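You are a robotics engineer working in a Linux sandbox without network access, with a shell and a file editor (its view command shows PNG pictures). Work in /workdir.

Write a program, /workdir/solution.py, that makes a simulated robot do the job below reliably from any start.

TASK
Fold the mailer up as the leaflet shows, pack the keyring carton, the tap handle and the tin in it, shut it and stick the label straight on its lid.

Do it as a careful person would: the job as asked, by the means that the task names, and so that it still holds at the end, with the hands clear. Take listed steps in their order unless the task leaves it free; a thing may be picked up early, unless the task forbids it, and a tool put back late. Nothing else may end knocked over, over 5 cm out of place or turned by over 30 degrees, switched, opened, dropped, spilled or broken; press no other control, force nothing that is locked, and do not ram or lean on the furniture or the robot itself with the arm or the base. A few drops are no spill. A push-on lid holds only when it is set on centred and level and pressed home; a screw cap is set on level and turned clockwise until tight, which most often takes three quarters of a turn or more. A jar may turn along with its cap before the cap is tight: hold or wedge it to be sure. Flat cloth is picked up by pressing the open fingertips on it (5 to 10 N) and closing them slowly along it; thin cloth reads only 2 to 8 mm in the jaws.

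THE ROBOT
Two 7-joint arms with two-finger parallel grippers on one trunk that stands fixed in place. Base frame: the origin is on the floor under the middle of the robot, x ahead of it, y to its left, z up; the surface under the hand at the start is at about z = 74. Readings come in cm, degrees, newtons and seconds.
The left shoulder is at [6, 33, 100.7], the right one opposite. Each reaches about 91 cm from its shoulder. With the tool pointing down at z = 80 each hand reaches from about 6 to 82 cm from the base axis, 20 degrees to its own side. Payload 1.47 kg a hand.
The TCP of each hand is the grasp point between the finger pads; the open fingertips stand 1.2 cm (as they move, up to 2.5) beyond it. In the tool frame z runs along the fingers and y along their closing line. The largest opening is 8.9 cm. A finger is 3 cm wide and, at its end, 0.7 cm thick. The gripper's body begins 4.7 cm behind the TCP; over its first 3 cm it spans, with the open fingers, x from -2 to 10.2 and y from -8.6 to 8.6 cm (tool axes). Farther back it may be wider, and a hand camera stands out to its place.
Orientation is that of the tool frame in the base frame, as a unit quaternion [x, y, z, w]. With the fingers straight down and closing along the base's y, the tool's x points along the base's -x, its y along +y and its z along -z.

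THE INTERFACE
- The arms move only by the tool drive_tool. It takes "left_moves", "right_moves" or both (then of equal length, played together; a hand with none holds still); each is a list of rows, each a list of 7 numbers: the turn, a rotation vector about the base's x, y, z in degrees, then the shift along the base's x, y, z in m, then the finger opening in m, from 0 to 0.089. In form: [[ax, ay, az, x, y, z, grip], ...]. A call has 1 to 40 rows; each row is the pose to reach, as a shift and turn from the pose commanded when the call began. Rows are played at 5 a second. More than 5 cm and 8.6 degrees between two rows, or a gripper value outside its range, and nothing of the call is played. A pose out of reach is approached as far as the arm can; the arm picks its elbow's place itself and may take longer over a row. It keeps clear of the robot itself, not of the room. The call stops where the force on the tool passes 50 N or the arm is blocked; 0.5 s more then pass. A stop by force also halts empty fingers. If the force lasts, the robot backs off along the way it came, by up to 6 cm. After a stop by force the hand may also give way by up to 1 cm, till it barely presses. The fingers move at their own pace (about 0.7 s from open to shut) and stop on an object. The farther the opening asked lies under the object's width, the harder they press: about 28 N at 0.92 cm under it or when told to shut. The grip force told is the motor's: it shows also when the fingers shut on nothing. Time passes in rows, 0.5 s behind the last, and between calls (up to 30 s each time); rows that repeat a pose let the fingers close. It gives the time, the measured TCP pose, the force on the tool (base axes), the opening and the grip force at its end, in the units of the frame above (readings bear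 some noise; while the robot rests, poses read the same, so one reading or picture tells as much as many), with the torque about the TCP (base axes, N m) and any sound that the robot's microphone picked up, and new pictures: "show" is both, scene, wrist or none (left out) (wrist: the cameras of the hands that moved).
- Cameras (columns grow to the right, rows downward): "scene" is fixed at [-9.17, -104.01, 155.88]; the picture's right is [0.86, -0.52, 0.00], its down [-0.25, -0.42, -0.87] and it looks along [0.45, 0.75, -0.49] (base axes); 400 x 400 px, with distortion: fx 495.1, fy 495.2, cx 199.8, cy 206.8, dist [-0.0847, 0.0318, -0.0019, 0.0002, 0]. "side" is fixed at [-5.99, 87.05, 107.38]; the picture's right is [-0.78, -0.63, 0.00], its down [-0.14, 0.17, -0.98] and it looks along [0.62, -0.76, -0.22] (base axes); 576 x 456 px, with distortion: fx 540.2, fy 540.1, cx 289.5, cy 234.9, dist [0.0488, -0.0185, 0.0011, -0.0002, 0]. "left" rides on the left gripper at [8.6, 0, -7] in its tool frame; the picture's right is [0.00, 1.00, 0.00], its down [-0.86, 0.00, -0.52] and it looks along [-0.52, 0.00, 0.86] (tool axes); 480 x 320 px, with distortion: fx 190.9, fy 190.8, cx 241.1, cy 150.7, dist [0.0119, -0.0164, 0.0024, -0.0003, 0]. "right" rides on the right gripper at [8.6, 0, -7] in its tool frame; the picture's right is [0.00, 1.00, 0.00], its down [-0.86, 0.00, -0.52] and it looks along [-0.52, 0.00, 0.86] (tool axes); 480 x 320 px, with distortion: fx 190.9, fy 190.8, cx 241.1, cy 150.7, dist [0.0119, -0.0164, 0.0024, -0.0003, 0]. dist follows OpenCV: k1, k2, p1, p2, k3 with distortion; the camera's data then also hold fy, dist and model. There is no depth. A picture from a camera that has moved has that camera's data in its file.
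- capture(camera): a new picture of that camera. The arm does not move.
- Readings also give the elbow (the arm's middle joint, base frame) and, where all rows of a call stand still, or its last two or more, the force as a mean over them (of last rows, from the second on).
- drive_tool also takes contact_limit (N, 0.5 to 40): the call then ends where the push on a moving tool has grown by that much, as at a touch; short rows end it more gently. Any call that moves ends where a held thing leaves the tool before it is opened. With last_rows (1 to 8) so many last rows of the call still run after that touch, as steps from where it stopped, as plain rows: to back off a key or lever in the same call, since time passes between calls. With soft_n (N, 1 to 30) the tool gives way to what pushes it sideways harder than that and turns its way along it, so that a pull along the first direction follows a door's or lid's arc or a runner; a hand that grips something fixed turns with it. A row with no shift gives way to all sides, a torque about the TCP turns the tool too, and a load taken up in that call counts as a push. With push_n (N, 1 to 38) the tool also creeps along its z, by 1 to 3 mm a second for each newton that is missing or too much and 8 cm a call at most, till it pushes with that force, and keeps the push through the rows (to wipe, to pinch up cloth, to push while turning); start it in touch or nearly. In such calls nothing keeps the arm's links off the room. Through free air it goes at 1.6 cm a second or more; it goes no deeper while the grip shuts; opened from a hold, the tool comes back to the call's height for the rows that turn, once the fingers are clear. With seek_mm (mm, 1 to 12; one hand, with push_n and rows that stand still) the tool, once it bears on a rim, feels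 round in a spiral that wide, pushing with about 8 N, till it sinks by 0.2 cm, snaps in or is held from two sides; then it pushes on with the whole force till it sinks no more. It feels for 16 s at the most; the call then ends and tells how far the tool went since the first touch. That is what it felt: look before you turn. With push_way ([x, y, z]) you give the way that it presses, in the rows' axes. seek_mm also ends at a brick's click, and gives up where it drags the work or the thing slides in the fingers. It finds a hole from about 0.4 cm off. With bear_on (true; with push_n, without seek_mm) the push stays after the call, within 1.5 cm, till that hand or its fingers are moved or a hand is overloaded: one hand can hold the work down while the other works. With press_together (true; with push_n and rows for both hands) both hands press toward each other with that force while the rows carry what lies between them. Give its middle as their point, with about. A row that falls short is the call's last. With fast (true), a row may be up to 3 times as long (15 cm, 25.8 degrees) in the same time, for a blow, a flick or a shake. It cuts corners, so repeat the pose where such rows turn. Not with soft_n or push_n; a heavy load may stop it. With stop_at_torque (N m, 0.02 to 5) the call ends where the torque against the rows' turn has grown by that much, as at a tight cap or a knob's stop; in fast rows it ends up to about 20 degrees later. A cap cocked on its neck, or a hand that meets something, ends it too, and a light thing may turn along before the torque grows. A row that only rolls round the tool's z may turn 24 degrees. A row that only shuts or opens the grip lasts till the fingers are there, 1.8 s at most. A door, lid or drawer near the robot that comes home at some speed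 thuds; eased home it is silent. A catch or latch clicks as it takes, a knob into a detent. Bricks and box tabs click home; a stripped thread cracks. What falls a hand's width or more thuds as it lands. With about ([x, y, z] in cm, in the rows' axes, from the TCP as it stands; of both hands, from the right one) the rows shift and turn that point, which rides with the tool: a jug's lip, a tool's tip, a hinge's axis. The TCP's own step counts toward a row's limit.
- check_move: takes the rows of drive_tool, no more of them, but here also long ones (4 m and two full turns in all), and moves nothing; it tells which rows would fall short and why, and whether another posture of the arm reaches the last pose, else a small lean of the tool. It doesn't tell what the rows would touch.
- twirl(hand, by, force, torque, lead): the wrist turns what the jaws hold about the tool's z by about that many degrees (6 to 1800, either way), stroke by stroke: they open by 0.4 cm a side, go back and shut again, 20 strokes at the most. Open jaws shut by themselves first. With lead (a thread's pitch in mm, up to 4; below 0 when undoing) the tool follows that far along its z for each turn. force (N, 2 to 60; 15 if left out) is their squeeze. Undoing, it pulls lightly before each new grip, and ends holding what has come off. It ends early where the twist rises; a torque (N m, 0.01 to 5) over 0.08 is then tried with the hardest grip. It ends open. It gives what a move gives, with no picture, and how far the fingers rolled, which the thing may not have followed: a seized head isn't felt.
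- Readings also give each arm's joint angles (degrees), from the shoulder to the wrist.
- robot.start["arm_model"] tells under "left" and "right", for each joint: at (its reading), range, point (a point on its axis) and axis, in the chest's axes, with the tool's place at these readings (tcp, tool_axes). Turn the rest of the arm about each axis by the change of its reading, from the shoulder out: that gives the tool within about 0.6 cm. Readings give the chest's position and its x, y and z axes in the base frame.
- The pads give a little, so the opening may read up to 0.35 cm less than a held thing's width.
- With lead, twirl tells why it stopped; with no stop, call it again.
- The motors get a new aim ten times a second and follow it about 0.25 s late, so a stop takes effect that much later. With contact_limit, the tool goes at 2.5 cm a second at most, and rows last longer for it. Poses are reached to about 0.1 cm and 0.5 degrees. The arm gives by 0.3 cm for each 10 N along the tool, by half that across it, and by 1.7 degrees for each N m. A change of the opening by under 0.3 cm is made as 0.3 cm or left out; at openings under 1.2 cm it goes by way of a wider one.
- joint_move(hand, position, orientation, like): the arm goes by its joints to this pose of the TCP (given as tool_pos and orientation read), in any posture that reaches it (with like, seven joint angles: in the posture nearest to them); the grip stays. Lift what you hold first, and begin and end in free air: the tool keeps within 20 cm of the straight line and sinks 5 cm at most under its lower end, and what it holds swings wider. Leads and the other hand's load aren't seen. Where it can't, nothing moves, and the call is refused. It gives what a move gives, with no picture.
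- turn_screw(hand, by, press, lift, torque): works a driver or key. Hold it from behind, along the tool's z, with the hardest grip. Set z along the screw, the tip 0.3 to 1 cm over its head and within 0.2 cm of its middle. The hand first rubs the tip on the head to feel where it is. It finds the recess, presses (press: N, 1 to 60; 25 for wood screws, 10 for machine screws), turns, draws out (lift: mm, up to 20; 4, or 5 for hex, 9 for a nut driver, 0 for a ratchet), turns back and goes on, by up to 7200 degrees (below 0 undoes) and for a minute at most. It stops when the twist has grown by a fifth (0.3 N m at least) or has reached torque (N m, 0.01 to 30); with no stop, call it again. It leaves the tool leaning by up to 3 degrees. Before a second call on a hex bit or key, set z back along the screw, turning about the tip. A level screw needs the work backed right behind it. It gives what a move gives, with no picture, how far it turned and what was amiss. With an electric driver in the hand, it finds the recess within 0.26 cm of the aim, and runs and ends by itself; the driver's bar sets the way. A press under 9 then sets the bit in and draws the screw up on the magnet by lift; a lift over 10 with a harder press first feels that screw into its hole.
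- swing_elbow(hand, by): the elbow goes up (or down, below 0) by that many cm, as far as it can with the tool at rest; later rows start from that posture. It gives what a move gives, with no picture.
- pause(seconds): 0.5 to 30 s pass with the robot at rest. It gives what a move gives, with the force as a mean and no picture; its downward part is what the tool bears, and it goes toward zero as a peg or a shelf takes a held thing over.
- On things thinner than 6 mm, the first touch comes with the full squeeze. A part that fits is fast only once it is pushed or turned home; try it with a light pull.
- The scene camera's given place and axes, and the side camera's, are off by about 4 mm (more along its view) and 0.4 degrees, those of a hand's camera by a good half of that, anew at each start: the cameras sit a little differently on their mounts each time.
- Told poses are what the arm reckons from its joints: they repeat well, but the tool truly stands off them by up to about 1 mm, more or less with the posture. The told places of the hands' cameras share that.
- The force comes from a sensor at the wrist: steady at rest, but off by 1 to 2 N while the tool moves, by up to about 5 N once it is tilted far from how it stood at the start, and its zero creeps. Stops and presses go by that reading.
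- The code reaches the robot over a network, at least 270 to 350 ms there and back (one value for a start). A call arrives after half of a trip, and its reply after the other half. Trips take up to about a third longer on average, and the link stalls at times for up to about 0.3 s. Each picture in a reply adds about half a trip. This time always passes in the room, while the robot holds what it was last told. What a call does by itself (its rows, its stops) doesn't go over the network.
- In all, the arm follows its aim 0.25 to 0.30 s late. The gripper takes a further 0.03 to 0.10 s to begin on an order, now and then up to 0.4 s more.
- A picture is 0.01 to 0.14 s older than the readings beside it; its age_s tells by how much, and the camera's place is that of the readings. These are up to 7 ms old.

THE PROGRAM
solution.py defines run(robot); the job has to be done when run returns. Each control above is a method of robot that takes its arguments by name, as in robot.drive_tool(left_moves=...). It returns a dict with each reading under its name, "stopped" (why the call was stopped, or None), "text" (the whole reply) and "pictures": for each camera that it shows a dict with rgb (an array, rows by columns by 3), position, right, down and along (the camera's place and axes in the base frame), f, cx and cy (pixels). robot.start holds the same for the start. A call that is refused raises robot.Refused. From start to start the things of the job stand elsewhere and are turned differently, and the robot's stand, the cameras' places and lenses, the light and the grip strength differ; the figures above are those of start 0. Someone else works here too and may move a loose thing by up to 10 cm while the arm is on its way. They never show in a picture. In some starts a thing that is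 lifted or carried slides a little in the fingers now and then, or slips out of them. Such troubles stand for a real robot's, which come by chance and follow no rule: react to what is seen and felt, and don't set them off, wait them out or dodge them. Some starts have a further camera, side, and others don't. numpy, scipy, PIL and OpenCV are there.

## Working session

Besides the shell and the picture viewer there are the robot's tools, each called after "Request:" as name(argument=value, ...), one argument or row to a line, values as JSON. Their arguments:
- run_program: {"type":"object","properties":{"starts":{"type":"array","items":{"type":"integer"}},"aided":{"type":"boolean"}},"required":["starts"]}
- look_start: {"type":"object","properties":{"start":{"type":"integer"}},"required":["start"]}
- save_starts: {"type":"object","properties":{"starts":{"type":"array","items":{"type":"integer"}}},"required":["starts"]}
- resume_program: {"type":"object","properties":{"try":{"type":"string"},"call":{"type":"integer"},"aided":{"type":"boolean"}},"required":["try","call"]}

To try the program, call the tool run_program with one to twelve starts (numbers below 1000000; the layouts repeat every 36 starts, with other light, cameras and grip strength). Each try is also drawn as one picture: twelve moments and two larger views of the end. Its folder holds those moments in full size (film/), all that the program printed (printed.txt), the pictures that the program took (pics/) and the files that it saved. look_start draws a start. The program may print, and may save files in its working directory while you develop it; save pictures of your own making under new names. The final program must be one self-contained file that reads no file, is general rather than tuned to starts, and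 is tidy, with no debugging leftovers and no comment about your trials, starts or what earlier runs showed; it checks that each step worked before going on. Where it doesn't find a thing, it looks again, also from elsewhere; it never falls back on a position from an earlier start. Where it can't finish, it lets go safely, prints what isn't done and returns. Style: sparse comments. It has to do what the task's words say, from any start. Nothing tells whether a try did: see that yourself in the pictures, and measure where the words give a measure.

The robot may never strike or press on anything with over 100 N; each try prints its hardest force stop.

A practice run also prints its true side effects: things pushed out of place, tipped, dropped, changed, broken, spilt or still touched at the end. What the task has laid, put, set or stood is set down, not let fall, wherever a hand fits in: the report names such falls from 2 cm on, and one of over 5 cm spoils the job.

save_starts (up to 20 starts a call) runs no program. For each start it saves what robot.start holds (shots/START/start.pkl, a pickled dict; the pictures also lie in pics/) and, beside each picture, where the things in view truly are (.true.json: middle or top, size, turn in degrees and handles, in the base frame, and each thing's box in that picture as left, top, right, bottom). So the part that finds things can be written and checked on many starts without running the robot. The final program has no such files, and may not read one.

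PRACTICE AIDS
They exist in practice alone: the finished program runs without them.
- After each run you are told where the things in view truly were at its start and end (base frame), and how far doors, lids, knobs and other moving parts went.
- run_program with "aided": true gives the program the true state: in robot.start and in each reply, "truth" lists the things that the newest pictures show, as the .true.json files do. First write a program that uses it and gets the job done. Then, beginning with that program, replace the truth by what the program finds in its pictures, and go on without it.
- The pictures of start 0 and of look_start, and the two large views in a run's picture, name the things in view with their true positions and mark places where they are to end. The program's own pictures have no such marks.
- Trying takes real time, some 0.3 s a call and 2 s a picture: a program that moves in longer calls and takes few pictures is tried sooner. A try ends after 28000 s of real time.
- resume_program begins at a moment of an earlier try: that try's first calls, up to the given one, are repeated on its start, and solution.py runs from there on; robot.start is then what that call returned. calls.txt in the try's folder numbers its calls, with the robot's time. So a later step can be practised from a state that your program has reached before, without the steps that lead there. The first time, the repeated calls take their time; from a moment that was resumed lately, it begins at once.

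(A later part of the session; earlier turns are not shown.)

Request:
run_program(
  starts=[9,26,14,35,7,27,28,29,31,32,33,34],
  aided=true,
)

```text
start 9: the program ran to its end; ended at 1310 s after 627 calls; force stops 1, the hardest at 50 N; side effects: none; picture: runs/069_start9/film.png
truly, at the start (base frame, cm): mailer middle [68.9, 0.5, 74.1], turned 110.0 degrees; keyring carton middle [74.9, 39.1, 74.8], turned -81.0 degrees; mailer inside top [68.5, 0.4, 74.3], turned 110.0 degrees; tap handle middle [55.7, 21.9, 74.9], turned 49.0 degrees; tin middle [55.7, 34.2, 74.9], turned 52.0 degrees; label middle [60.6, -31.8, 81.6], turned -76.0 degrees; mailer tuck flap middle [45.4, -7.9, 74.1], turned to -0.0 degrees (shut 90.0, open 0.0); mailer lid middle [52.9, -5.2, 74.1], turned to -0.0 degrees (shut 90.0, open 0.0); mailer left lid wing middle [56.6, -15.2, 74.1], turned to 0.0 degrees (shut 90.0, open 0.0); mailer back wall middle [60.8, -2.4, 74.1], turned to -0.0 degrees (shut 90.0, open 0.0); mailer right inner wall middle [62.1, 19.5, 74.1], turned to -0.0 degrees (shut 90.0, open 0.0); mailer right lid wing middle [49.4, 4.9, 74.1], turned to 0.0 degrees (shut 90.0, open 0.0); mailer left back ear middle [64.8, -12.9, 74.1], turned to 0.0 degrees (shut 90.0, open 0.0); mailer right wall top middle [63.3, 16.0, 74.1], turned to -0.0 degrees (shut 90.0, open 0.0); mailer right back ear middle [57.2, 8.3, 74.1], turned to 0.0 degrees (shut 90.0, open 0.0); mailer right outer wall middle [64.6, 12.5, 74.1], turned to -0.0 degrees (shut 90.0, open 0.0)
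truly, at the end (base frame, cm): mailer middle [52.3, 12.8, 74.1], turned -82.0 degrees; keyring carton middle [52.9, 12.8, 75.1], turned -173.0 degrees; mailer inside top [52.7, 12.8, 74.3], turned -82.0 degrees; tap handle middle [51.9, 12.2, 78.7], turned 95.0 degrees; tin middle [52.2, 12.7, 76.9], turned 51.0 degrees; label middle [52.9, 10.8, 80.9], turned -83.0 degrees; mailer left wall top middle [51.1, 21.7, 80.9], turned to 93.6 degrees (shut 90.0, open 0.0); mailer right wall top middle [53.5, 3.8, 80.9], turned to 92.1 degrees (shut 90.0, open 0.0); mailer left front ear middle [48.2, 21.3, 77.4], turned to 89.5 degrees (shut 90.0, open 0.0); mailer right front ear middle [50.6, 3.4, 77.4], turned to 89.5 degrees (shut 90.0, open 0.0); mailer left outer wall middle [51.1, 22.0, 77.6], turned to 89.6 degrees (shut 90.0, open 0.0); mailer right outer wall middle [53.5, 3.5, 77.6], turned to 89.6 degrees (shut 90.0, open 0.0); mailer left lid wing middle [51.4, 20.8, 78.2], turned to 92.1 degrees (shut 90.0, open 0.0); mailer right lid wing middle [53.6, 4.8, 78.2], turned to 92.2 degrees (shut 90.0, open 0.0); mailer left inner wall middle [51.2, 21.3, 77.6], turned to 85.8 degrees (shut 90.0, open 0.0); mailer right inner wall middle [53.4, 4.2, 77.6], turned to 87.3 degrees (shut 90.0, open 0.0)
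truly, parts that move: mailer tuck flap turns from 90 (shut) to 0 (open) degrees: -0 at the start, -0 to 117.4 on the way, 88.1 at the end; mailer lid turns from 90 (shut) to 0 (open) degrees: -0 at the start, -4.1 to 91.5 on the way, 91.5 at the end; mailer left lid wing turns from 90 (shut) to 0 (open) degrees: 0 at the start, 0 to 167.1 on the way, 92.1 at the end; mailer back wall turns from 90 (shut) to 0 (open) degrees: -0 at the start, -0.1 to 155.8 on the way, 91.1 at the end; mailer right inner wall turns from 90 (shut) to 0 (open) degrees: -0 at the start, -0.1 to 108.9 on the way, 87.3 at the end; mailer right lid wing turns from 90 (shut) to 0 (open) degrees: 0 at the start, 0 to 167.2 on the way, 92.2 at the end; mailer left back ear turns from 90 (shut) to 0 (open) degrees: 0 at the start, -53.4 to 161.8 on the way, 89.5 at the end; mailer right wall top turns from 90 (shut) to 0 (open) degrees: -0 at the start, -1 to 99.2 on the way, 92.1 at the end
1310 The mailer is packed, shut and labelled.

start 26: the program ran to its end; ended at 1079 s after 504 calls; force stops 2, the hardest at 50 N; side effects: none; picture: runs/069_start26/film.png
truly, at the start (base frame, cm): mailer middle [50.4, 8.2, 74.1], turned -88.0 degrees; keyring carton middle [59.2, 46.0, 74.8], turned 84.0 degrees; mailer inside top [50.8, 8.2, 74.3], turned -88.0 degrees; tap handle middle [46.1, 39.3, 74.9], turned -48.0 degrees; tin middle [67.8, 37.1, 74.9], turned -59.0 degrees; label middle [59.9, -16.3, 81.6], turned -77.0 degrees; mailer right wall top middle [51.1, -8.3, 74.1], turned to -0.0 degrees (shut 90.0, open 0.0); mailer right inner wall middle [51.2, -11.9, 74.1], turned to -0.0 degrees (shut 90.0, open 0.0); mailer right outer wall middle [50.9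, -4.6, 74.1], turned to -0.0 degrees (shut 90.0, open 0.0); label feeder middle [65.9, -15.0, 77.7], turned -77.0 degrees; mailer right front ear middle [42.5, -3.4, 74.1], turned to -0.0 degrees (shut 90.0, open 0.0); mailer right back ear middle [59.3, -2.7, 74.1], turned to 0.0 degrees (shut 90.0, open 0.0); mailer left inner wall middle [49.7, 28.3, 74.1], turned to -0.0 degrees (shut 90.0, open 0.0); mailer right lid wing middle [67.7, -1.9, 74.1], turned to 0.0 degrees (shut 90.0, open 0.0); mailer front wall middle [41.9, 7.9, 74.1], turned to 0.0 degrees (shut 90.0, open 0.0); mailer back wall middle [59.0, 8.5, 74.1], turned to -0.0 degrees (shut 90.0, open 0.0)
truly, at the end (base frame, cm): mailer middle [46.7, 23.5, 74.1], turned -97.0 degrees; keyring carton middle [47.3, 23.5, 75.1], turned -7.0 degrees; mailer inside top [47.1, 23.5, 74.3], turned -97.0 degrees; tap handle middle [45.6, 23.7, 78.7], turned -103.0 degrees; tin middle [46.2, 23.6, 76.9], turned -59.0 degrees; label middle [46.7, 21.5, 80.9], turned -97.0 degrees; mailer right wall top middle [45.5, 14.6, 80.9], turned to 90.6 degrees (shut 90.0, open 0.0); mailer left wall top middle [47.8, 32.5, 80.9], turned to 93.2 degrees (shut 90.0, open 0.0); mailer right front ear middle [42.6, 15.0, 77.4], turned to 89.5 degrees (shut 90.0, open 0.0); mailer left front ear middle [44.9, 32.8, 77.4], turned to 89.5 degrees (shut 90.0, open 0.0); mailer right outer wall middle [45.5, 14.3, 77.6], turned to 89.6 degrees (shut 90.0, open 0.0); mailer left outer wall middle [47.8, 32.8, 77.6], turned to 89.6 degrees (shut 90.0, open 0.0); mailer right lid wing middle [45.8, 15.4, 78.2], turned to 90.9 degrees (shut 90.0, open 0.0); mailer left lid wing middle [47.9, 31.6, 78.2], turned to 91.4 degrees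 (shut 90.0, open 0.0); mailer right inner wall middle [45.6, 15.0, 77.6], turned to 88.8 degrees (shut 90.0, open 0.0); mailer left inner wall middle [47.7, 32.1, 77.6], turned to 86.2 degrees (shut 90.0, open 0.0)
truly, parts that move: mailer right wall top turns from 90 (shut) to 0 (open) degrees: -0 at the start, -1 to 98 on the way, 90.6 at the end; mailer right inner wall turns from 90 (shut) to 0 (open) degrees: -0 at the start, -0 to 108.7 on the way, 88.8 at the end; mailer right outer wall turns from 90 (shut) to 0 (open) degrees: -0 at the start, -0.9 to 90.4 on the way, 89.6 at the end; mailer right front ear turns from 90 (shut) to 0 (open) degrees: -0 at the start, -0 to 172 on the way, 89.5 at the end; mailer right back ear turns from 90 (shut) to 0 (open) degrees: 0 at the start, -72.4 to 159.9 on the way, 89.5 at the end; mailer left inner wall turns from 90 (shut) to 0 (open) degrees: -0 at the start, -0 to 108.9 on the way, 86.2 at the end; mailer right lid wing turns from 90 (shut) to 0 (open) degrees: 0 at the start, 0 to 165.1 on the way, 90.9 at the end; mailer front wall turns from 90 (shut) to 0 (open) degrees: 0 at the start, 0 to 131.2 on the way, 89.3 at the end
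1079 The mailer is packed, shut and labelled.

start 14: the program ran to its end; ended at 1174 s after 558 calls; force stops 1, the hardest at 50 N; side effects: none; picture: runs/069_start14/film.png
truly, at the start (base frame, cm): mailer middle [60.3, -15.7, 74.1], turned 41.0 degrees; keyring carton middle [77.4, 22.9, 74.8], turned 8.0 degrees; mailer inside top [60.0, -15.4, 74.3], turned 41.0 degrees; tap handle middle [72.6, 10.0, 74.9], turned -169.0 degrees; tin middle [57.0, 21.7, 74.9], turned -34.0 degrees; label middle [56.0, -44.5, 81.6], turned -90.0 degrees; mailer tuck flap middle [44.1, 3.3, 74.1], turned to -0.0 degrees (shut 90.0, open 0.0); mailer right lid wing middle [57.4, 4.1, 74.1], turned to 0.0 degrees (shut 90.0, open 0.0); mailer lid middle [49.3, -2.8, 74.1], turned to -0.0 degrees (shut 90.0, open 0.0); mailer left back ear middle [46.3, -16.6, 74.1], turned to 0.0 degrees (shut 90.0, open 0.0); mailer left wall top middle [47.8, -26.4, 74.1], turned to -0.0 degrees (shut 90.0, open 0.0); mailer left inner wall middle [45.0, -28.8, 74.1], turned to -0.0 degrees (shut 90.0, open 0.0); mailer left outer wall middle [50.6, -24.0, 74.1], turned to -0.0 degrees (shut 90.0, open 0.0); mailer left lid wing middle [41.2, -9.8, 74.1], turned to 0.0 degrees (shut 90.0, open 0.0); mailer right back ear middle [63.4, -2.0, 74.1], turned to 0.0 degrees (shut 90.0, open 0.0); mailer back wall middle [54.7, -9.2, 74.1], turned to -0.0 degrees (shut 90.0, open 0.0)
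truly, at the end (base frame, cm): mailer middle [46.0, -7.3, 74.1], turned -89.0 degrees; keyring carton middle [46.7, -7.2, 75.1], turned 1.0 degrees; mailer inside top [46.4, -7.3, 74.3], turned -89.0 degrees; tap handle middle [45.5, -7.3, 78.7], turned -93.0 degrees; tin middle [45.9, -7.6, 76.9], turned -31.0 degrees; label middle [46.4, -9.5, 80.9], turned -89.0 degrees; mailer left wall top middle [45.8, 1.7, 80.9], turned to 92.8 degrees (shut 90.0, open 0.0); mailer right wall top middle [46.2, -16.3, 80.9], turned to 92.3 degrees (shut 90.0, open 0.0); mailer left front ear middle [42.9, 1.7, 77.4], turned to 89.5 degrees (shut 90.0, open 0.0); mailer right front ear middle [43.3, -16.4, 77.4], turned to 89.5 degrees (shut 90.0, open 0.0); mailer left outer wall middle [45.8, 2.1, 77.6], turned to 89.6 degrees (shut 90.0, open 0.0); mailer left lid wing middle [46.0, 0.8, 78.2], turned to 92.4 degrees (shut 90.0, open 0.0); mailer right outer wall middle [46.3, -16.6, 77.6], turned to 89.6 degrees (shut 90.0, open 0.0); mailer left inner wall middle [45.8, 1.4, 77.6], turned to 86.6 degrees (shut 90.0, open 0.0); mailer right lid wing middle [46.4, -15.4, 78.2], turned to 91.9 degrees (shut 90.0, open 0.0); mailer right inner wall middle [46.2, -15.9, 77.6], turned to 87.1 degrees (shut 90.0, open 0.0)
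truly, parts that move: mailer tuck flap turns from 90 (shut) to 0 (open) degrees: -0 at the start, -0 to 116.7 on the way, 88.1 at the end; mailer right lid wing turns from 90 (shut) to 0 (open) degrees: 0 at the start, 0 to 167 on the way, 91.9 at the end; mailer lid turns from 90 (shut) to 0 (open) degrees: -0 at the start, -3.2 to 91.5 on the way, 91.5 at the end; mailer left back ear turns from 90 (shut) to 0 (open) degrees: 0 at the start, -69.3 to 159.6 on the way, 89.5 at the end; mailer left wall top turns from 90 (shut) to 0 (open) degrees: -0 at the start, -1 to 98.8 on the way, 92.8 at the end; mailer left inner wall turns from 90 (shut) to 0 (open) degrees: -0 at the start, -0 to 109.6 on the way, 86.6 at the end; mailer left outer wall turns from 90 (shut) to 0 (open) degrees: -0 at the start, -1.4 to 90.4 on the way, 89.6 at the end; mailer left lid wing turns from 90 (shut) to 0 (open) degrees: 0 at the start, 0 to 167.9 on the way, 92.4 at the end
1174 The mailer is packed, shut and labelled.

start 35: the program ran to its end; ended at 1288 s after 646 calls; force stops 2, the hardest at 50 N; side effects: none; picture: runs/069_start35/film.png
truly, at the start (base frame, cm): mailer middle [56.0, -13.0, 74.1], turned -102.0 degrees; keyring carton middle [74.3, 12.3, 74.8], turned -136.0 degrees; mailer inside top [56.4, -13.0, 74.3], turned -102.0 degrees; tap handle middle [55.4, 22.1, 74.9], turned -75.0 degrees; tin middle [46.3, 15.3, 74.9], turned 63.0 degrees; label middle [71.9, -47.4, 81.6], turned -51.0 degrees; mailer right wall top middle [52.6, -29.1, 74.1], turned to -0.0 degrees (shut 90.0, open 0.0); mailer right inner wall middle [51.8, -32.7, 74.1], turned to -0.0 degrees (shut 90.0, open 0.0); mailer right outer wall middle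 [53.4, -25.4, 74.1], turned to -0.0 degrees (shut 90.0, open 0.0); mailer right back ear middle [61.9, -25.7, 74.1], turned to 0.0 degrees (shut 90.0, open 0.0); mailer right front ear middle [45.4, -22.2, 74.1], turned to -0.0 degrees (shut 90.0, open 0.0); mailer right lid wing middle [70.3, -26.9, 74.1], turned to 0.0 degrees (shut 90.0, open 0.0); mailer back wall middle [64.4, -14.7, 74.1], turned to -0.0 degrees (shut 90.0, open 0.0); mailer front wall middle [47.7, -11.2, 74.1], turned to 0.0 degrees (shut 90.0, open 0.0); label feeder middle [76.6, -43.5, 77.7], turned -51.0 degrees; mailer left front ear middle [50.1, -0.2, 74.1], turned to -0.0 degrees (shut 90.0, open 0.0)
truly, at the end (base frame, cm): mailer middle [52.5, 13.9, 74.1], turned -39.0 degrees; keyring carton middle [52.2, 14.9, 75.1], turned -131.0 degrees; mailer inside top [52.8, 14.2, 74.3], turned -39.0 degrees; tap handle middle [52.0, 10.6, 77.2], turned -39.0 degrees; tin middle [53.0, 16.3, 76.9], turned 118.0 degrees; label middle [54.2, 12.7, 80.9], turned -40.0 degrees; mailer left wall top middle [45.5, 19.6, 80.9], turned to 94.6 degrees (shut 90.0, open 0.0); mailer right wall top middle [59.5, 8.1, 80.9], turned to 90.5 degrees (shut 90.0, open 0.0); mailer left outer wall middle [45.3, 19.8, 77.6], turned to 89.6 degrees (shut 90.0, open 0.0); mailer left lid wing middle [46.3, 19.2, 78.2], turned to 90.8 degrees (shut 90.0, open 0.0); mailer left back ear middle [47.3, 21.7, 77.4], turned to 89.5 degrees (shut 90.0, open 0.0); mailer left inner wall middle [45.8, 19.3, 77.6], turned to 84.8 degrees (shut 90.0, open 0.0); mailer right front ear middle [57.7, 5.9, 77.4], turned to 89.5 degrees (shut 90.0, open 0.0); mailer left front ear middle [43.7, 17.3, 77.4], turned to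 89.5 degrees (shut 90.0, open 0.0); mailer right lid wing middle [59.0, 8.8, 78.2], turned to 89.1 degrees (shut 90.0, open 0.0); mailer right outer wall middle [59.8, 7.9, 77.6], turned to 89.6 degrees (shut 90.0, open 0.0)
truly, parts that move: mailer right wall top turns from 90 (shut) to 0 (open) degrees: -0 at the start, -0.9 to 99.1 on the way, 90.5 at the end; mailer right inner wall turns from 90 (shut) to 0 (open) degrees: -0 at the start, -0 to 109.1 on the way, 88.9 at the end; mailer right outer wall turns from 90 (shut) to 0 (open) degrees: -0 at the start, -1.1 to 90.4 on the way, 89.6 at the end; mailer right back ear turns from 90 (shut) to 0 (open) degrees: 0 at the start, -59.6 to 166.2 on the way, 89.5 at the end; mailer right front ear turns from 90 (shut) to 0 (open) degrees: -0 at the start, -0 to 169 on the way, 89.5 at the end; mailer right lid wing turns from 90 (shut) to 0 (open) degrees: 0 at the start, 0 to 170.8 on the way, 89.1 at the end; mailer back wall turns from 90 (shut) to 0 (open) degrees: -0 at the start, -0 to 156.7 on the way, 91.1 at the end; mailer front wall turns from 90 (shut) to 0 (open) degrees: 0 at the start, 0 to 132.6 on the way, 89.3 at the end
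1288 The mailer is packed, shut and labelled.

start 7: the program ran to its end; ended at 1083 s after 518 calls; force stops 0; side effects: none; picture: runs/069_start7/film.png
truly, at the start (base frame, cm): mailer middle [53.5, -7.3, 74.1], turned -83.0 degrees; keyring carton middle [70.0, 27.2, 74.8], turned -178.0 degrees; mailer inside top [53.9, -7.3, 74.3], turned -83.0 degrees; tap handle middle [60.5, 17.7, 74.9], turned 100.0 degrees; tin middle [52.2, 26.8, 74.9], turned -50.0 degrees; label middle [48.7, -45.7, 81.6], turned -60.0 degrees; mailer left inner wall middle [51.2, 12.7, 74.1], turned to -0.0 degrees (shut 90.0, open 0.0); mailer left wall top middle [51.6, 9.1, 74.1], turned to -0.0 degrees (shut 90.0, open 0.0); mailer right front ear middle [46.5, -19.5, 74.1], turned to -0.0 degrees (shut 90.0, open 0.0); mailer left front ear middle [43.9, 2.9, 74.1], turned to -0.0 degrees (shut 90.0, open 0.0); mailer left outer wall middle [52.1, 5.3, 74.1], turned to -0.0 degrees (shut 90.0, open 0.0); mailer front wall middle [45.1, -8.3, 74.1], turned to 0.0 degrees (shut 90.0, open 0.0); mailer right outer wall middle [55.0, -20.0, 74.1], turned to -0.0 degrees (shut 90.0, open 0.0); mailer right wall top middle [55.4, -23.7, 74.1], turned to -0.0 degrees (shut 90.0, open 0.0); mailer right inner wall middle [55.9, -27.3, 74.1], turned to -0.0 degrees (shut 90.0, open 0.0); mailer left back ear middle [60.6, 4.8, 74.1], turned to 0.0 degrees (shut 90.0, open 0.0)
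truly, at the end (base frame, cm): mailer middle [52.1, 12.4, 74.1], turned -78.0 degrees; keyring carton middle [52.9, 12.0, 75.1], turned -168.0 degrees; mailer inside top [52.5, 12.5, 74.3], turned -78.0 degrees; tap handle middle [51.5, 11.6, 78.7], turned 95.0 degrees; tin middle [51.8, 11.8, 76.9], turned -48.0 degrees; label middle [52.8, 10.3, 80.9], turned -78.0 degrees; mailer left wall top middle [50.3, 21.2, 80.9], turned to 93.0 degrees (shut 90.0, open 0.0); mailer right wall top middle [53.9, 3.5, 80.9], turned to 91.5 degrees (shut 90.0, open 0.0); mailer left front ear middle [47.4, 20.6, 77.4], turned to 89.5 degrees (shut 90.0, open 0.0); mailer right front ear middle [51.1, 3.0, 77.4], turned to 89.5 degrees (shut 90.0, open 0.0); mailer left outer wall middle [50.2, 21.5, 77.6], turned to 89.6 degrees (shut 90.0, open 0.0); mailer right outer wall middle [54.0, 3.2, 77.6], turned to 89.6 degrees (shut 90.0, open 0.0); mailer left lid wing middle [50.7, 20.3, 78.2], turned to 93.8 degrees (shut 90.0, open 0.0); mailer right lid wing middle [53.9, 4.5, 78.2], turned to 93.2 degrees (shut 90.0, open 0.0); mailer left inner wall middle [50.4, 20.8, 77.6], turned to 86.4 degrees (shut 90.0, open 0.0); mailer right inner wall middle [53.8, 3.9, 77.6], turned to 87.9 degrees (shut 90.0, open 0.0)
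truly, parts that move: mailer left inner wall turns from 90 (shut) to 0 (open) degrees: -0 at the start, -0 to 108.8 on the way, 86.4 at the end; mailer left wall top turns from 90 (shut) to 0 (open) degrees: -0 at the start, -0.9 to 99.1 on the way, 93 at the end; mailer right front ear turns from 90 (shut) to 0 (open) degrees: -0 at the start, -0 to 170.1 on the way, 89.5 at the end; mailer left front ear turns from 90 (shut) to 0 (open) degrees: -0 at the start, -0 to 168.8 on the way, 89.5 at the end; mailer left outer wall turns from 90 (shut) to 0 (open) degrees: -0 at the start, -0.1 to 90.4 on the way, 89.6 at the end; mailer front wall turns from 90 (shut) to 0 (open) degrees: 0 at the start, 0 to 132.1 on the way, 89.3 at the end; mailer right outer wall turns from 90 (shut) to 0 (open) degrees: -0 at the start, -0.7 to 90.4 on the way, 89.6 at the end; mailer right wall top turns from 90 (shut) to 0 (open) degrees: -0 at the start, -1 to 98.2 on the way, 91.5 at the end
1083 The mailer is packed, shut and labelled.

start 27: the program ran to its end; ended at 1048 s after 500 calls; force stops 1, the hardest at 50 N; side effects: none; picture: runs/069_start27/film.png
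truly, at the start (base frame, cm): mailer middle [54.0, 4.7, 74.1], turned -108.0 degrees; keyring carton middle [67.6, 44.2, 74.8], turned 149.0 degrees; mailer inside top [54.4, 4.6, 74.3], turned -108.0 degrees; tap handle middle [45.5, 28.0, 74.9], turned 1.0 degrees; tin middle [50.4, 43.6, 74.9], turned -62.0 degrees; label middle [60.9, -24.0, 81.6], turned -83.0 degrees; mailer right front ear middle [42.6, -3.4, 74.1], turned to -0.0 degrees (shut 90.0, open 0.0); mailer right wall top middle [49.0, -11.0, 74.1], turned to -0.0 degrees (shut 90.0, open 0.0); mailer right outer wall middle [50.2, -7.4, 74.1], turned to -0.0 degrees (shut 90.0, open 0.0); mailer right inner wall middle [47.9, -14.4, 74.1], turned to -0.0 degrees (shut 90.0, open 0.0); mailer front wall middle [45.9, 7.3, 74.1], turned to 0.0 degrees (shut 90.0, open 0.0); mailer right back ear middle [58.6, -8.5, 74.1], turned to 0.0 degrees (shut 90.0, open 0.0); mailer left inner wall middle [60.2, 23.9, 74.1], turned to -0.0 degrees (shut 90.0, open 0.0); mailer left front ear middle [49.5, 18.0, 74.1], turned to -0.0 degrees (shut 90.0, open 0.0); mailer left wall top middle [59.1, 20.4, 74.1], turned to -0.0 degrees (shut 90.0, open 0.0); mailer back wall middle [62.2, 2.1, 74.1], turned to -0.0 degrees (shut 90.0, open 0.0)
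truly, at the end (base frame, cm): mailer middle [45.9, 18.2, 74.1], turned -84.0 degrees; keyring carton middle [46.7, 17.8, 75.1], turned 6.0 degrees; mailer inside top [46.3, 18.2, 74.3], turned -84.0 degrees; tap handle middle [44.9, 18.1, 78.7], turned -96.0 degrees; tin middle [45.0, 17.8, 76.9], turned -58.0 degrees; label middle [46.4, 16.0, 80.9], turned -83.0 degrees; mailer left wall top middle [45.0, 27.1, 80.9], turned to 93.4 degrees (shut 90.0, open 0.0); mailer right wall top middle [46.9, 9.2, 81.0], turned to 89.9 degrees (shut 90.0, open 0.0); mailer left front ear middle [42.1, 26.8, 77.4], turned to 89.5 degrees (shut 90.0, open 0.0); mailer right front ear middle [44.0, 8.9, 77.4], turned to 89.5 degrees (shut 90.0, open 0.0); mailer left outer wall middle [44.9, 27.5, 77.6], turned to 89.6 degrees (shut 90.0, open 0.0); mailer left lid wing middle [45.3, 26.3, 78.2], turned to 91.7 degrees (shut 90.0, open 0.0); mailer left inner wall middle [45.0, 26.7, 77.6], turned to 86.0 degrees (shut 90.0, open 0.0); mailer right outer wall middle [46.9, 8.8, 77.6], turned to 89.6 degrees (shut 90.0, open 0.0); mailer right lid wing middle [47.0, 10.0, 78.2], turned to 89.6 degrees (shut 90.0, open 0.0); mailer right inner wall middle [46.8, 9.6, 77.6], turned to 89.5 degrees (shut 90.0, open 0.0)
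truly, parts that move: mailer right front ear turns from 90 (shut) to 0 (open) degrees: -0 at the start, -0 to 172 on the way, 89.5 at the end; mailer right wall top turns from 90 (shut) to 0 (open) degrees: -0 at the start, -0.9 to 98.2 on the way, 89.9 at the end; mailer right outer wall turns from 90 (shut) to 0 (open) degrees: -0 at the start, -0.4 to 90.4 on the way, 89.6 at the end; mailer right inner wall turns from 90 (shut) to 0 (open) degrees: -0 at the start, -0 to 108.7 on the way, 89.5 at the end; mailer front wall turns from 90 (shut) to 0 (open) degrees: 0 at the start, 0 to 132.1 on the way, 89.3 at the end; mailer right back ear turns from 90 (shut) to 0 (open) degrees: 0 at the start, -68.3 to 158.8 on the way, 89.5 at the end; mailer left inner wall turns from 90 (shut) to 0 (open) degrees: -0 at the start, -0 to 109.5 on the way, 86 at the end; mailer left front ear turns from 90 (shut) to 0 (open) degrees: -0 at the start, -0 to 170.3 on the way, 89.5 at the end
1048 The mailer is packed, shut and labelled.

start 28: the program ran to its end; ended at 1045 s after 528 calls; force stops 1, the hardest at 50 N; side effects: none; picture: runs/069_start28/film.png
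truly, at the start (base frame, cm): mailer middle [59.1, -2.6, 74.1], turned -117.0 degrees; keyring carton middle [72.2, 29.1, 74.8], turned 124.0 degrees; mailer inside top [59.5, -2.8, 74.3], turned -117.0 degrees; tap handle middle [57.9, 24.9, 74.9], turned -131.0 degrees; tin middle [79.4, 15.1, 74.9], turned -32.0 degrees; label middle [66.1, -33.4, 81.6], turned -118.0 degrees; mailer right front ear middle [46.5, -8.8, 74.1], turned to -0.0 degrees (shut 90.0, open 0.0); mailer right wall top middle [51.6, -17.3, 74.1], turned to -0.0 degrees (shut 90.0, open 0.0); mailer right outer wall middle [53.3, -14.0, 74.1], turned to -0.0 degrees (shut 90.0, open 0.0); mailer right inner wall middle [50.0, -20.5, 74.1], turned to -0.0 degrees (shut 90.0, open 0.0); mailer front wall middle [51.5, 1.3, 74.1], turned to 0.0 degrees (shut 90.0, open 0.0); mailer right back ear middle [61.5, -16.4, 74.1], turned to 0.0 degrees (shut 90.0, open 0.0); mailer left front ear middle [56.7, 11.3, 74.1], turned to -0.0 degrees (shut 90.0, open 0.0); mailer back wall middle [66.7, -6.5, 74.1], turned to -0.0 degrees (shut 90.0, open 0.0); mailer right lid wing middle [69.3, -19.8, 74.1], turned to 0.0 degrees (shut 90.0, open 0.0); mailer left outer wall middle [64.9, 8.8, 74.1], turned to -0.0 degrees (shut 90.0, open 0.0)
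truly, at the end (base frame, cm): mailer middle [50.2, 6.8, 74.1], turned -80.0 degrees; keyring carton middle [50.8, 6.9, 75.1], turned 9.0 degrees; mailer inside top [50.6, 6.9, 74.3], turned -80.0 degrees; tap handle middle [49.0, 6.6, 78.7], turned -88.0 degrees; tin middle [49.6, 6.7, 76.9], turned -30.0 degrees; label middle [50.8, 4.6, 80.9], turned -81.0 degrees; mailer left wall top middle [48.7, 15.7, 80.9], turned to 93.5 degrees (shut 90.0, open 0.0); mailer right wall top middle [51.7, -2.1, 80.9], turned to 92.2 degrees (shut 90.0, open 0.0); mailer left front ear middle [45.8, 15.2, 77.4], turned to 89.5 degrees (shut 90.0, open 0.0); mailer right front ear middle [48.8, -2.6, 77.4], turned to 89.5 degrees (shut 90.0, open 0.0); mailer left outer wall middle [48.6, 16.0, 77.6], turned to 89.6 degrees (shut 90.0, open 0.0); mailer left lid wing middle [49.0, 14.9, 78.2], turned to 89.6 degrees (shut 90.0, open 0.0); mailer right outer wall middle [51.8, -2.4, 77.6], turned to 89.6 degrees (shut 90.0, open 0.0); mailer right lid wing middle [51.8, -1.3, 78.2], turned to 89.8 degrees (shut 90.0, open 0.0); mailer left inner wall middle [48.8, 15.3, 77.6], turned to 85.9 degrees (shut 90.0, open 0.0); mailer right inner wall middle [51.6, -1.7, 77.6], turned to 87.2 degrees (shut 90.0, open 0.0)
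truly, parts that move: mailer right front ear turns from 90 (shut) to 0 (open) degrees: -0 at the start, -0 to 172 on the way, 89.5 at the end; mailer right wall top turns from 90 (shut) to 0 (open) degrees: -0 at the start, -1 to 98.7 on the way, 92.2 at the end; mailer right outer wall turns from 90 (shut) to 0 (open) degrees: -0 at the start, -1.1 to 90.4 on the way, 89.6 at the end; mailer right inner wall turns from 90 (shut) to 0 (open) degrees: -0 at the start, -0 to 108.5 on the way, 87.2 at the end; mailer front wall turns from 90 (shut) to 0 (open) degrees: 0 at the start, 0 to 129.3 on the way, 89.3 at the end; mailer right back ear turns from 90 (shut) to 0 (open) degrees: 0 at the start, -73 to 158.3 on the way, 89.5 at the end; mailer left front ear turns from 90 (shut) to 0 (open) degrees: -0 at the start, -0 to 172 on the way, 89.5 at the end; mailer back wall turns from 90 (shut) to 0 (open) degrees: -0 at the start, -0 to 160.9 on the way, 91.1 at the end
1045 The mailer is packed, shut and labelled.

start 29: the program ran to its end; ended at 1026 s after 495 calls; force stops 2, the hardest at 51 N; side effects: none; picture: runs/069_start29/film.png
truly, at the start (base frame, cm): mailer middle [53.6, -10.1, 74.1], turned -118.0 degrees; keyring carton middle [68.6, 13.3, 74.8], turned -54.0 degrees; mailer inside top [54.0, -10.3, 74.3], turned -118.0 degrees; tap handle middle [47.3, 17.8, 74.9], turned -90.0 degrees; tin middle [61.3, 31.6, 74.9], turned 91.0 degrees; label middle [54.4, -44.3, 81.6], turned -59.0 degrees; mailer right outer wall middle [47.6, -21.4, 74.1], turned to -0.0 degrees (shut 90.0, open 0.0); mailer right wall top middle [45.8, -24.7, 74.1], turned to -0.0 degrees (shut 90.0, open 0.0); mailer right inner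 wall middle [44.1, -27.9, 74.1], turned to -0.0 degrees (shut 90.0, open 0.0); mailer right back ear middle [55.7, -24.0, 74.1], turned to 0.0 degrees (shut 90.0, open 0.0); mailer right front ear middle [40.9, -16.1, 74.1], turned to -0.0 degrees (shut 90.0, open 0.0); mailer back wall middle [61.2, -14.2, 74.1], turned to -0.0 degrees (shut 90.0, open 0.0); mailer right lid wing middle [63.5, -27.5, 74.1], turned to 0.0 degrees (shut 90.0, open 0.0); mailer front wall middle [46.1, -6.1, 74.1], turned to 0.0 degrees (shut 90.0, open 0.0); label feeder middle [59.7, -41.2, 77.7], turned -59.0 degrees; mailer lid middle [68.6, -18.1, 74.1], turned to -0.0 degrees (shut 90.0, open 0.0)
truly, at the end (base frame, cm): mailer middle [42.3, 4.2, 74.1], turned -91.0 degrees; keyring carton middle [43.0, 4.6, 75.1], turned 179.0 degrees; mailer inside top [42.7, 4.2, 74.3], turned -91.0 degrees; tap handle middle [38.4, 6.2, 77.1], turned -90.0 degrees; tin middle [42.4, 4.3, 76.9], turned 98.0 degrees; label middle [54.4, -44.3, 81.6], turned -59.0 degrees; mailer right wall top middle [42.1, -4.8, 81.0], turned to 90.3 degrees (shut 90.0, open 0.0); mailer left wall top middle [42.4, 13.2, 80.9], turned to 91.5 degrees (shut 90.0, open 0.0); mailer right lid wing middle [41.9, -3.9, 80.5], turned to 91.3 degrees (shut 90.0, open 0.0); mailer left lid wing middle [42.2, 12.3, 80.5], turned to 92.0 degrees (shut 90.0, open 0.0); mailer right front ear middle [39.2, -4.7, 77.5], turned to 89.4 degrees (shut 90.0, open 0.0); mailer left front ear middle [39.4, 13.3, 77.5], turned to 89.4 degrees (shut 90.0, open 0.0); mailer right outer wall middle [42.1, -5.1, 77.6], turned to 89.6 degrees (shut 90.0, open 0.0); mailer left outer wall middle [42.4, 13.6, 77.6], turned to 89.6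 degrees (shut 90.0, open 0.0); mailer right inner wall middle [42.1, -4.4, 77.6], turned to 89.1 degrees (shut 90.0, open 0.0); mailer left inner wall middle [42.4, 12.9, 77.6], turned to 87.9 degrees (shut 90.0, open 0.0)
truly, parts that move: mailer right outer wall turns from 90 (shut) to 0 (open) degrees: -0 at the start, -0 to 90.4 on the way, 89.6 at the end; mailer right wall top turns from 90 (shut) to 0 (open) degrees: -0 at the start, -1 to 99.3 on the way, 90.3 at the end; mailer right inner wall turns from 90 (shut) to 0 (open) degrees: -0 at the start, -0 to 108.2 on the way, 89.1 at the end; mailer right back ear turns from 90 (shut) to 0 (open) degrees: 0 at the start, -69.2 to 164.3 on the way, 89.4 at the end; mailer right front ear turns from 90 (shut) to 0 (open) degrees: -0 at the start, -0 to 168.7 on the way, 89.4 at the end; mailer back wall turns from 90 (shut) to 0 (open) degrees: -0 at the start, -0 to 160.4 on the way, 88.7 at the end; mailer right lid wing turns from 90 (shut) to 0 (open) degrees: 0 at the start, 0 to 166.3 on the way, 91.3 at the end; mailer front wall turns from 90 (shut) to 0 (open) degrees: 0 at the start, 0 to 130.6 on the way, 88.1 at the end
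1026 Stopped, because the lid doesn't stay shut. Not done: shutting the lid, labelling.

start 31: the program ran to its end; ended at 1291 s after 611 calls; force stops 1, the hardest at 50 N; side effects: none; picture: runs/069_start31/film.png
truly, at the start (base frame, cm): mailer middle [58.4, -9.6, 74.1], turned -127.0 degrees; keyring carton middle [55.4, 14.2, 74.8], turned 160.0 degrees; mailer inside top [58.7, -9.8, 74.3], turned -127.0 degrees; tap handle middle [43.5, 13.3, 74.9], turned -98.0 degrees; tin middle [60.5, 28.1, 74.9], turned -92.0 degrees; label middle [45.8, -46.8, 81.6], turned -65.0 degrees; mailer right inner wall middle [46.4, -25.7, 74.1], turned to -0.0 degrees (shut 90.0, open 0.0); mailer right wall top middle [48.6, -22.8, 74.1], turned to -0.0 degrees (shut 90.0, open 0.0); mailer right front ear middle [44.9, -13.6, 74.1], turned to -0.0 degrees (shut 90.0, open 0.0); mailer right outer wall middle [50.8, -19.8, 74.1], turned to -0.0 degrees (shut 90.0, open 0.0); mailer left front ear middle [58.4, 4.5, 74.1], turned to -0.0 degrees (shut 90.0, open 0.0); label feeder middle [51.4, -44.2, 77.7], turned -65.0 degrees; mailer right back ear middle [58.4, -23.6, 74.1], turned to 0.0 degrees (shut 90.0, open 0.0); mailer front wall middle [51.6, -4.5, 74.1], turned to 0.0 degrees (shut 90.0, open 0.0); mailer right lid wing middle [65.6, -28.2, 74.1], turned to 0.0 degrees (shut 90.0, open 0.0); mailer left outer wall middle [66.0, 0.7, 74.1], turned to -0.0 degrees (shut 90.0, open 0.0)
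truly, at the end (base frame, cm): mailer middle [42.6, 0.3, 74.1], turned -85.0 degrees; keyring carton middle [43.2, 0.2, 75.1], turned -174.0 degrees; mailer inside top [43.0, 0.4, 74.3], turned -85.0 degrees; tap handle middle [41.5, 0.2, 78.7], turned -87.0 degrees; tin middle [42.2, 0.1, 76.9], turned -60.0 degrees; label middle [42.8, -1.9, 80.9], turned -84.0 degrees; mailer left wall top middle [41.7, 9.3, 80.9], turned to 92.5 degrees (shut 90.0, open 0.0); mailer right wall top middle [43.4, -8.7, 80.9], turned to 92.7 degrees (shut 90.0, open 0.0); mailer left front ear middle [38.8, 9.0, 77.4], turned to 89.5 degrees (shut 90.0, open 0.0); mailer left outer wall middle [41.7, 9.6, 77.6], turned to 89.6 degrees (shut 90.0, open 0.0); mailer left lid wing middle [42.0, 8.5, 78.2], turned to 90.3 degrees (shut 90.0, open 0.0); mailer left inner wall middle [41.8, 8.9, 77.6], turned to 86.9 degrees (shut 90.0, open 0.0); mailer right front ear middle [40.5, -8.9, 77.4], turned to 89.5 degrees (shut 90.0, open 0.0); mailer right outer wall middle [43.4, -9.0, 77.6], turned to 89.6 degrees (shut 90.0, open 0.0); mailer right lid wing middle [43.5, -7.8, 78.2], turned to 91.7 degrees (shut 90.0, open 0.0); mailer left back ear middle [44.5, 9.6, 77.4], turned to 89.5 degrees (shut 90.0, open 0.0)
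truly, parts that move: mailer right inner wall turns from 90 (shut) to 0 (open) degrees: -0 at the start, -0 to 108.8 on the way, 86.7 at the end; mailer right wall top turns from 90 (shut) to 0 (open) degrees: -0 at the start, -0.9 to 98.3 on the way, 92.7 at the end; mailer right front ear turns from 90 (shut) to 0 (open) degrees: -0 at the start, -0 to 169.2 on the way, 89.5 at the end; mailer right outer wall turns from 90 (shut) to 0 (open) degrees: -0 at the start, -1.1 to 90.4 on the way, 89.6 at the end; mailer left front ear turns from 90 (shut) to 0 (open) degrees: -0 at the start, -0 to 172 on the way, 89.5 at the end; mailer right back ear turns from 90 (shut) to 0 (open) degrees: 0 at the start, -73 to 160.1 on the way, 89.5 at the end; mailer front wall turns from 90 (shut) to 0 (open) degrees: 0 at the start, 0 to 131.2 on the way, 89.3 at the end; mailer right lid wing turns from 90 (shut) to 0 (open) degrees: 0 at the start, 0 to 166.9 on the way, 91.7 at the end
1290 The mailer is packed, shut and labelled.

start 32: the program ran to its end; ended at 1007 s after 474 calls; force stops 0; side effects: none; picture: runs/069_start32/film.png
truly, at the start (base frame, cm): mailer middle [50.2, 11.0, 74.1], turned -129.0 degrees; keyring carton middle [68.2, 42.8, 74.8], turned -146.0 degrees; mailer inside top [50.5, 10.7, 74.3], turned -129.0 degrees; tap handle middle [42.4, 39.0, 74.9], turned -132.0 degrees; tin middle [54.4, 45.1, 74.9], turned -103.0 degrees; label middle [53.6, -33.4, 81.6], turned -87.0 degrees; mailer right back ear middle [49.6, -3.1, 74.1], turned to 0.0 degrees (shut 90.0, open 0.0); mailer back wall middle [56.8, 5.6, 74.1], turned to -0.0 degrees (shut 90.0, open 0.0); mailer right lid wing middle [56.5, -8.0,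 74.1], turned to 0.0 degrees (shut 90.0, open 0.0); mailer right outer wall middle [42.1, 1.1, 74.1], turned to -0.0 degrees (shut 90.0, open 0.0); mailer lid middle [63.3, 0.3, 74.1], turned to -0.0 degrees (shut 90.0, open 0.0); mailer right wall top middle [39.8, -1.8, 74.1], turned to -0.0 degrees (shut 90.0, open 0.0); mailer right inner wall middle [37.5, -4.6, 74.1], turned to -0.0 degrees (shut 90.0, open 0.0); mailer right front ear middle [36.5, 7.6, 74.1], turned to -0.0 degrees (shut 90.0, open 0.0); mailer tuck flap middle [69.5, -4.8, 74.1], turned to -0.0 degrees (shut 90.0, open 0.0); mailer front wall middle [43.6, 16.4, 74.1], turned to 0.0 degrees (shut 90.0, open 0.0)
truly, at the end (base frame, cm): mailer middle [52.2, 13.0, 74.1], turned -73.0 degrees; keyring carton middle [52.9, 12.7, 75.1], turned -163.0 degrees; mailer inside top [52.6, 13.1, 74.3], turned -73.0 degrees; tap handle middle [51.3, 12.8, 78.7], turned -84.0 degrees; tin middle [51.9, 12.7, 76.9], turned -102.0 degrees; label middle [53.1, 11.1, 80.9], turned -73.0 degrees; mailer left wall top middle [49.5, 21.6, 80.9], turned to 93.4 degrees (shut 90.0, open 0.0); mailer right wall top middle [54.9, 4.3, 80.9], turned to 91.3 degrees (shut 90.0, open 0.0); mailer left front ear middle [46.8, 20.7, 77.4], turned to 89.5 degrees (shut 90.0, open 0.0); mailer right front ear middle [52.1, 3.5, 77.4], turned to 89.4 degrees (shut 90.0, open 0.0); mailer left outer wall middle [49.4, 21.9, 77.6], turned to 89.6 degrees (shut 90.0, open 0.0); mailer right outer wall middle [55.0, 4.0, 77.6], turned to 89.6 degrees (shut 90.0, open 0.0); mailer left lid wing middle [50.0, 20.7, 78.2], turned to 93.0 degrees (shut 90.0, open 0.0); mailer right lid wing middle [54.8, 5.3, 78.2], turned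 to 93.8 degrees (shut 90.0, open 0.0); mailer left inner wall middle [49.7, 21.2, 77.6], turned to 86.0 degrees (shut 90.0, open 0.0); mailer right inner wall middle [54.7, 4.7, 77.6], turned to 88.1 degrees (shut 90.0, open 0.0)
truly, parts that move: mailer right back ear turns from 90 (shut) to 0 (open) degrees: 0 at the start, -65.2 to 161.4 on the way, 89.5 at the end; mailer back wall turns from 90 (shut) to 0 (open) degrees: -0 at the start, -0 to 158.5 on the way, 91.1 at the end; mailer right lid wing turns from 90 (shut) to 0 (open) degrees: 0 at the start, 0 to 167 on the way, 93.8 at the end; mailer right outer wall turns from 90 (shut) to 0 (open) degrees: -0 at the start, -0.5 to 90.4 on the way, 89.6 at the end; mailer lid turns from 90 (shut) to 0 (open) degrees: -0 at the start, -3.4 to 91.5 on the way, 91.5 at the end; mailer right wall top turns from 90 (shut) to 0 (open) degrees: -0 at the start, -0.8 to 99.2 on the way, 91.3 at the end; mailer right inner wall turns from 90 (shut) to 0 (open) degrees: -0 at the start, -0 to 109 on the way, 88.1 at the end; mailer right front ear turns from 90 (shut) to 0 (open) degrees: -0 at the start, -0 to 169 on the way, 89.4 at the end
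1007 The mailer is packed, shut and labelled.

start 33: the program ran to its end; ended at 1039 s after 519 calls; force stops 0; side effects: none; picture: runs/069_start33/film.png
truly, at the start (base frame, cm): mailer middle [55.2, 9.1, 74.1], turned -108.0 degrees; keyring carton middle [44.5, 32.4, 74.8], turned 10.0 degrees; mailer inside top [55.6, 9.0, 74.3], turned -108.0 degrees; tap handle middle [76.6, 33.9, 74.9], turned 133.0 degrees; tin middle [57.1, 40.0, 74.9], turned -171.0 degrees; label middle [49.9, -34.2, 81.6], turned -104.0 degrees; mailer right wall top middle [50.0, -6.6, 74.1], turned to -0.0 degrees (shut 90.0, open 0.0); mailer right inner wall middle [48.9, -10.0, 74.1], turned to -0.0 degrees (shut 90.0, open 0.0); mailer right outer wall middle [51.2, -3.0, 74.1], turned to -0.0 degrees (shut 90.0, open 0.0); mailer right front ear middle [43.7, 1.0, 74.1], turned to -0.0 degrees (shut 90.0, open 0.0); mailer right back ear middle [59.6, -4.3, 74.1], turned to 0.0 degrees (shut 90.0, open 0.0); mailer front wall middle [47.1, 11.8, 74.1], turned to 0.0 degrees (shut 90.0, open 0.0); mailer left inner wall middle [61.6, 28.2, 74.1], turned to -0.0 degrees (shut 90.0, open 0.0); mailer back wall middle [63.3, 6.4, 74.1], turned to -0.0 degrees (shut 90.0, open 0.0); mailer left front ear middle [50.8, 22.4, 74.1], turned to -0.0 degrees (shut 90.0, open 0.0); mailer right lid wing middle [67.9, -6.4, 74.1], turned to 0.0 degrees (shut 90.0, open 0.0)
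truly, at the end (base frame, cm): mailer middle [46.7, 10.5, 74.1], turned -85.0 degrees; keyring carton middle [47.3, 10.5, 75.1], turned 5.0 degrees; mailer inside top [47.1, 10.6, 74.3], turned -85.0 degrees; tap handle middle [46.2, 9.9, 78.7], turned 94.0 degrees; tin middle [46.5, 10.4, 76.9], turned -169.0 degrees; label middle [47.0, 8.5, 80.9], turned -85.0 degrees; mailer left wall top middle [45.9, 19.5, 80.9], turned to 93.7 degrees (shut 90.0, open 0.0); mailer right wall top middle [47.4, 1.5, 80.9], turned to 92.2 degrees (shut 90.0, open 0.0); mailer left front ear middle [43.0, 19.3, 77.4], turned to 89.5 degrees (shut 90.0, open 0.0); mailer right front ear middle [44.5, 1.3, 77.4], turned to 89.5 degrees (shut 90.0, open 0.0); mailer left outer wall middle [45.9, 19.8, 77.6], turned to 89.6 degrees (shut 90.0, open 0.0); mailer right outer wall middle [47.5, 1.2, 77.6], turned to 89.6 degrees (shut 90.0, open 0.0); mailer left lid wing middle [46.2, 18.6, 78.2], turned to 92.3 degrees (shut 90.0, open 0.0); mailer right lid wing middle [47.6, 2.4, 78.2], turned to 91.7 degrees (shut 90.0, open 0.0); mailer left inner wall middle [45.9, 19.1, 77.6], turned to 85.7 degrees (shut 90.0, open 0.0); mailer right inner wall middle [47.4, 1.9, 77.6], turned to 87.2 degrees (shut 90.0, open 0.0)
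truly, parts that move: mailer right wall top turns from 90 (shut) to 0 (open) degrees: -0 at the start, -1 to 98.7 on the way, 92.2 at the end; mailer right inner wall turns from 90 (shut) to 0 (open) degrees: -0 at the start, -0 to 108.4 on the way, 87.2 at the end; mailer right outer wall turns from 90 (shut) to 0 (open) degrees: -0 at the start, -0.9 to 90.4 on the way, 89.6 at the end; mailer right front ear turns from 90 (shut) to 0 (open) degrees: -0 at the start, -0 to 169.1 on the way, 89.5 at the end; mailer right back ear turns from 90 (shut) to 0 (open) degrees: 0 at the start, -72.6 to 161.4 on the way, 89.5 at the end; mailer front wall turns from 90 (shut) to 0 (open) degrees: 0 at the start, 0 to 131.7 on the way, 89.3 at the end; mailer left inner wall turns from 90 (shut) to 0 (open) degrees: -0 at the start, -0 to 108.9 on the way, 85.7 at the end; mailer back wall turns from 90 (shut) to 0 (open) degrees: -0 at the start, -0 to 160.8 on the way, 91.1 at the end
1039 The mailer is packed, shut and labelled.

start 34: the program ran to its end; ended at 975 s after 479 calls; force stops 0; side effects: none; picture: runs/069_start34/film.png
truly, at the start (base frame, cm): mailer middle [47.6, 9.4, 74.1], turned -116.0 degrees; keyring carton middle [72.6, 41.0, 74.8], turned -171.0 degrees; mailer inside top [48.0, 9.2, 74.3], turned -116.0 degrees; tap handle middle [58.4, 44.9, 74.9], turned -45.0 degrees; tin middle [44.3, 38.9, 74.9], turned -38.0 degrees; label middle [65.1, -20.4, 81.6], turned -125.0 degrees; mailer right back ear middle [50.3, -4.4, 74.1], turned to 0.0 degrees (shut 90.0, open 0.0); mailer right lid wing middle [58.2, -7.6, 74.1], turned to 0.0 degrees (shut 90.0, open 0.0); mailer back wall middle [55.3, 5.7, 74.1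], turned to -0.0 degrees (shut 90.0, open 0.0); mailer right outer wall middle [42.1, -2.1, 74.1], turned to -0.0 degrees (shut 90.0, open 0.0); mailer lid middle [62.9, 2.0, 74.1], turned to -0.0 degrees (shut 90.0, open 0.0); mailer right wall top middle [40.4, -5.4, 74.1], turned to -0.0 degrees (shut 90.0, open 0.0); mailer right inner wall middle [38.9, -8.7, 74.1], turned to -0.0 degrees (shut 90.0, open 0.0); mailer tuck flap middle [70.1, -1.4, 74.1], turned to -0.0 degrees (shut 90.0, open 0.0); mailer right front ear middle [35.1, 2.9, 74.1], turned to -0.0 degrees (shut 90.0, open 0.0); mailer left back ear middle [60.1, 15.9, 74.1], turned to 0.0 degrees (shut 90.0, open 0.0)
truly, at the end (base frame, cm): mailer middle [45.7, 2.5, 74.1], turned -89.0 degrees; keyring carton middle [45.9, 2.6, 75.1], turned -180.0 degrees; mailer inside top [46.1, 2.5, 74.3], turned -89.0 degrees; tap handle middle [44.8, 2.5, 78.7], turned -94.0 degrees; tin middle [45.1, 2.7, 76.9], turned -36.0 degrees; label middle [46.0, 0.5, 80.9], turned -89.0 degrees; mailer right wall top middle [45.7, -6.5, 80.9], turned to 92.2 degrees (shut 90.0, open 0.0); mailer left wall top middle [45.6, 11.5, 80.9], turned to 93.6 degrees (shut 90.0, open 0.0); mailer right front ear middle [42.8, -6.5, 77.4], turned to 89.5 degrees (shut 90.0, open 0.0); mailer left front ear middle [42.7, 11.5, 77.4], turned to 89.5 degrees (shut 90.0, open 0.0); mailer right outer wall middle [45.7, -6.8, 77.6], turned to 89.6 degrees (shut 90.0, open 0.0); mailer left outer wall middle [45.6, 11.9, 77.6], turned to 89.6 degrees (shut 90.0, open 0.0); mailer right lid wing middle [45.9, -5.6, 78.2], turned to 93.1 degrees (shut 90.0, open 0.0); mailer left lid wing middle [45.8, 10.6, 78.2], turned to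 92.0 degrees (shut 90.0, open 0.0); mailer right inner wall middle [45.7, -6.1, 77.6], turned to 87.2 degrees (shut 90.0, open 0.0); mailer left inner wall middle [45.6, 11.2, 77.6], turned to 85.8 degrees (shut 90.0, open 0.0)
truly, parts that move: mailer right back ear turns from 90 (shut) to 0 (open) degrees: 0 at the start, -71.1 to 159.5 on the way, 89.5 at the end; mailer right lid wing turns from 90 (shut) to 0 (open) degrees: 0 at the start, 0 to 168.8 on the way, 93.1 at the end; mailer back wall turns from 90 (shut) to 0 (open) degrees: -0 at the start, -0 to 160.3 on the way, 91.1 at the end; mailer right outer wall turns from 90 (shut) to 0 (open) degrees: -0 at the start, -1.2 to 90.4 on the way, 89.6 at the end; mailer lid turns from 90 (shut) to 0 (open) degrees: -0 at the start, -3.2 to 91.5 on the way, 91.5 at the end; mailer right wall top turns from 90 (shut) to 0 (open) degrees: -0 at the start, -1 to 99 on the way, 92.2 at the end; mailer right inner wall turns from 90 (shut) to 0 (open) degrees: -0 at the start, -0 to 108.4 on the way, 87.2 at the end; mailer tuck flap turns from 90 (shut) to 0 (open) degrees: -0 at the start, -0 to 112.8 on the way, 88.1 at the end
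975 The mailer is packed, shut and labelled.
```

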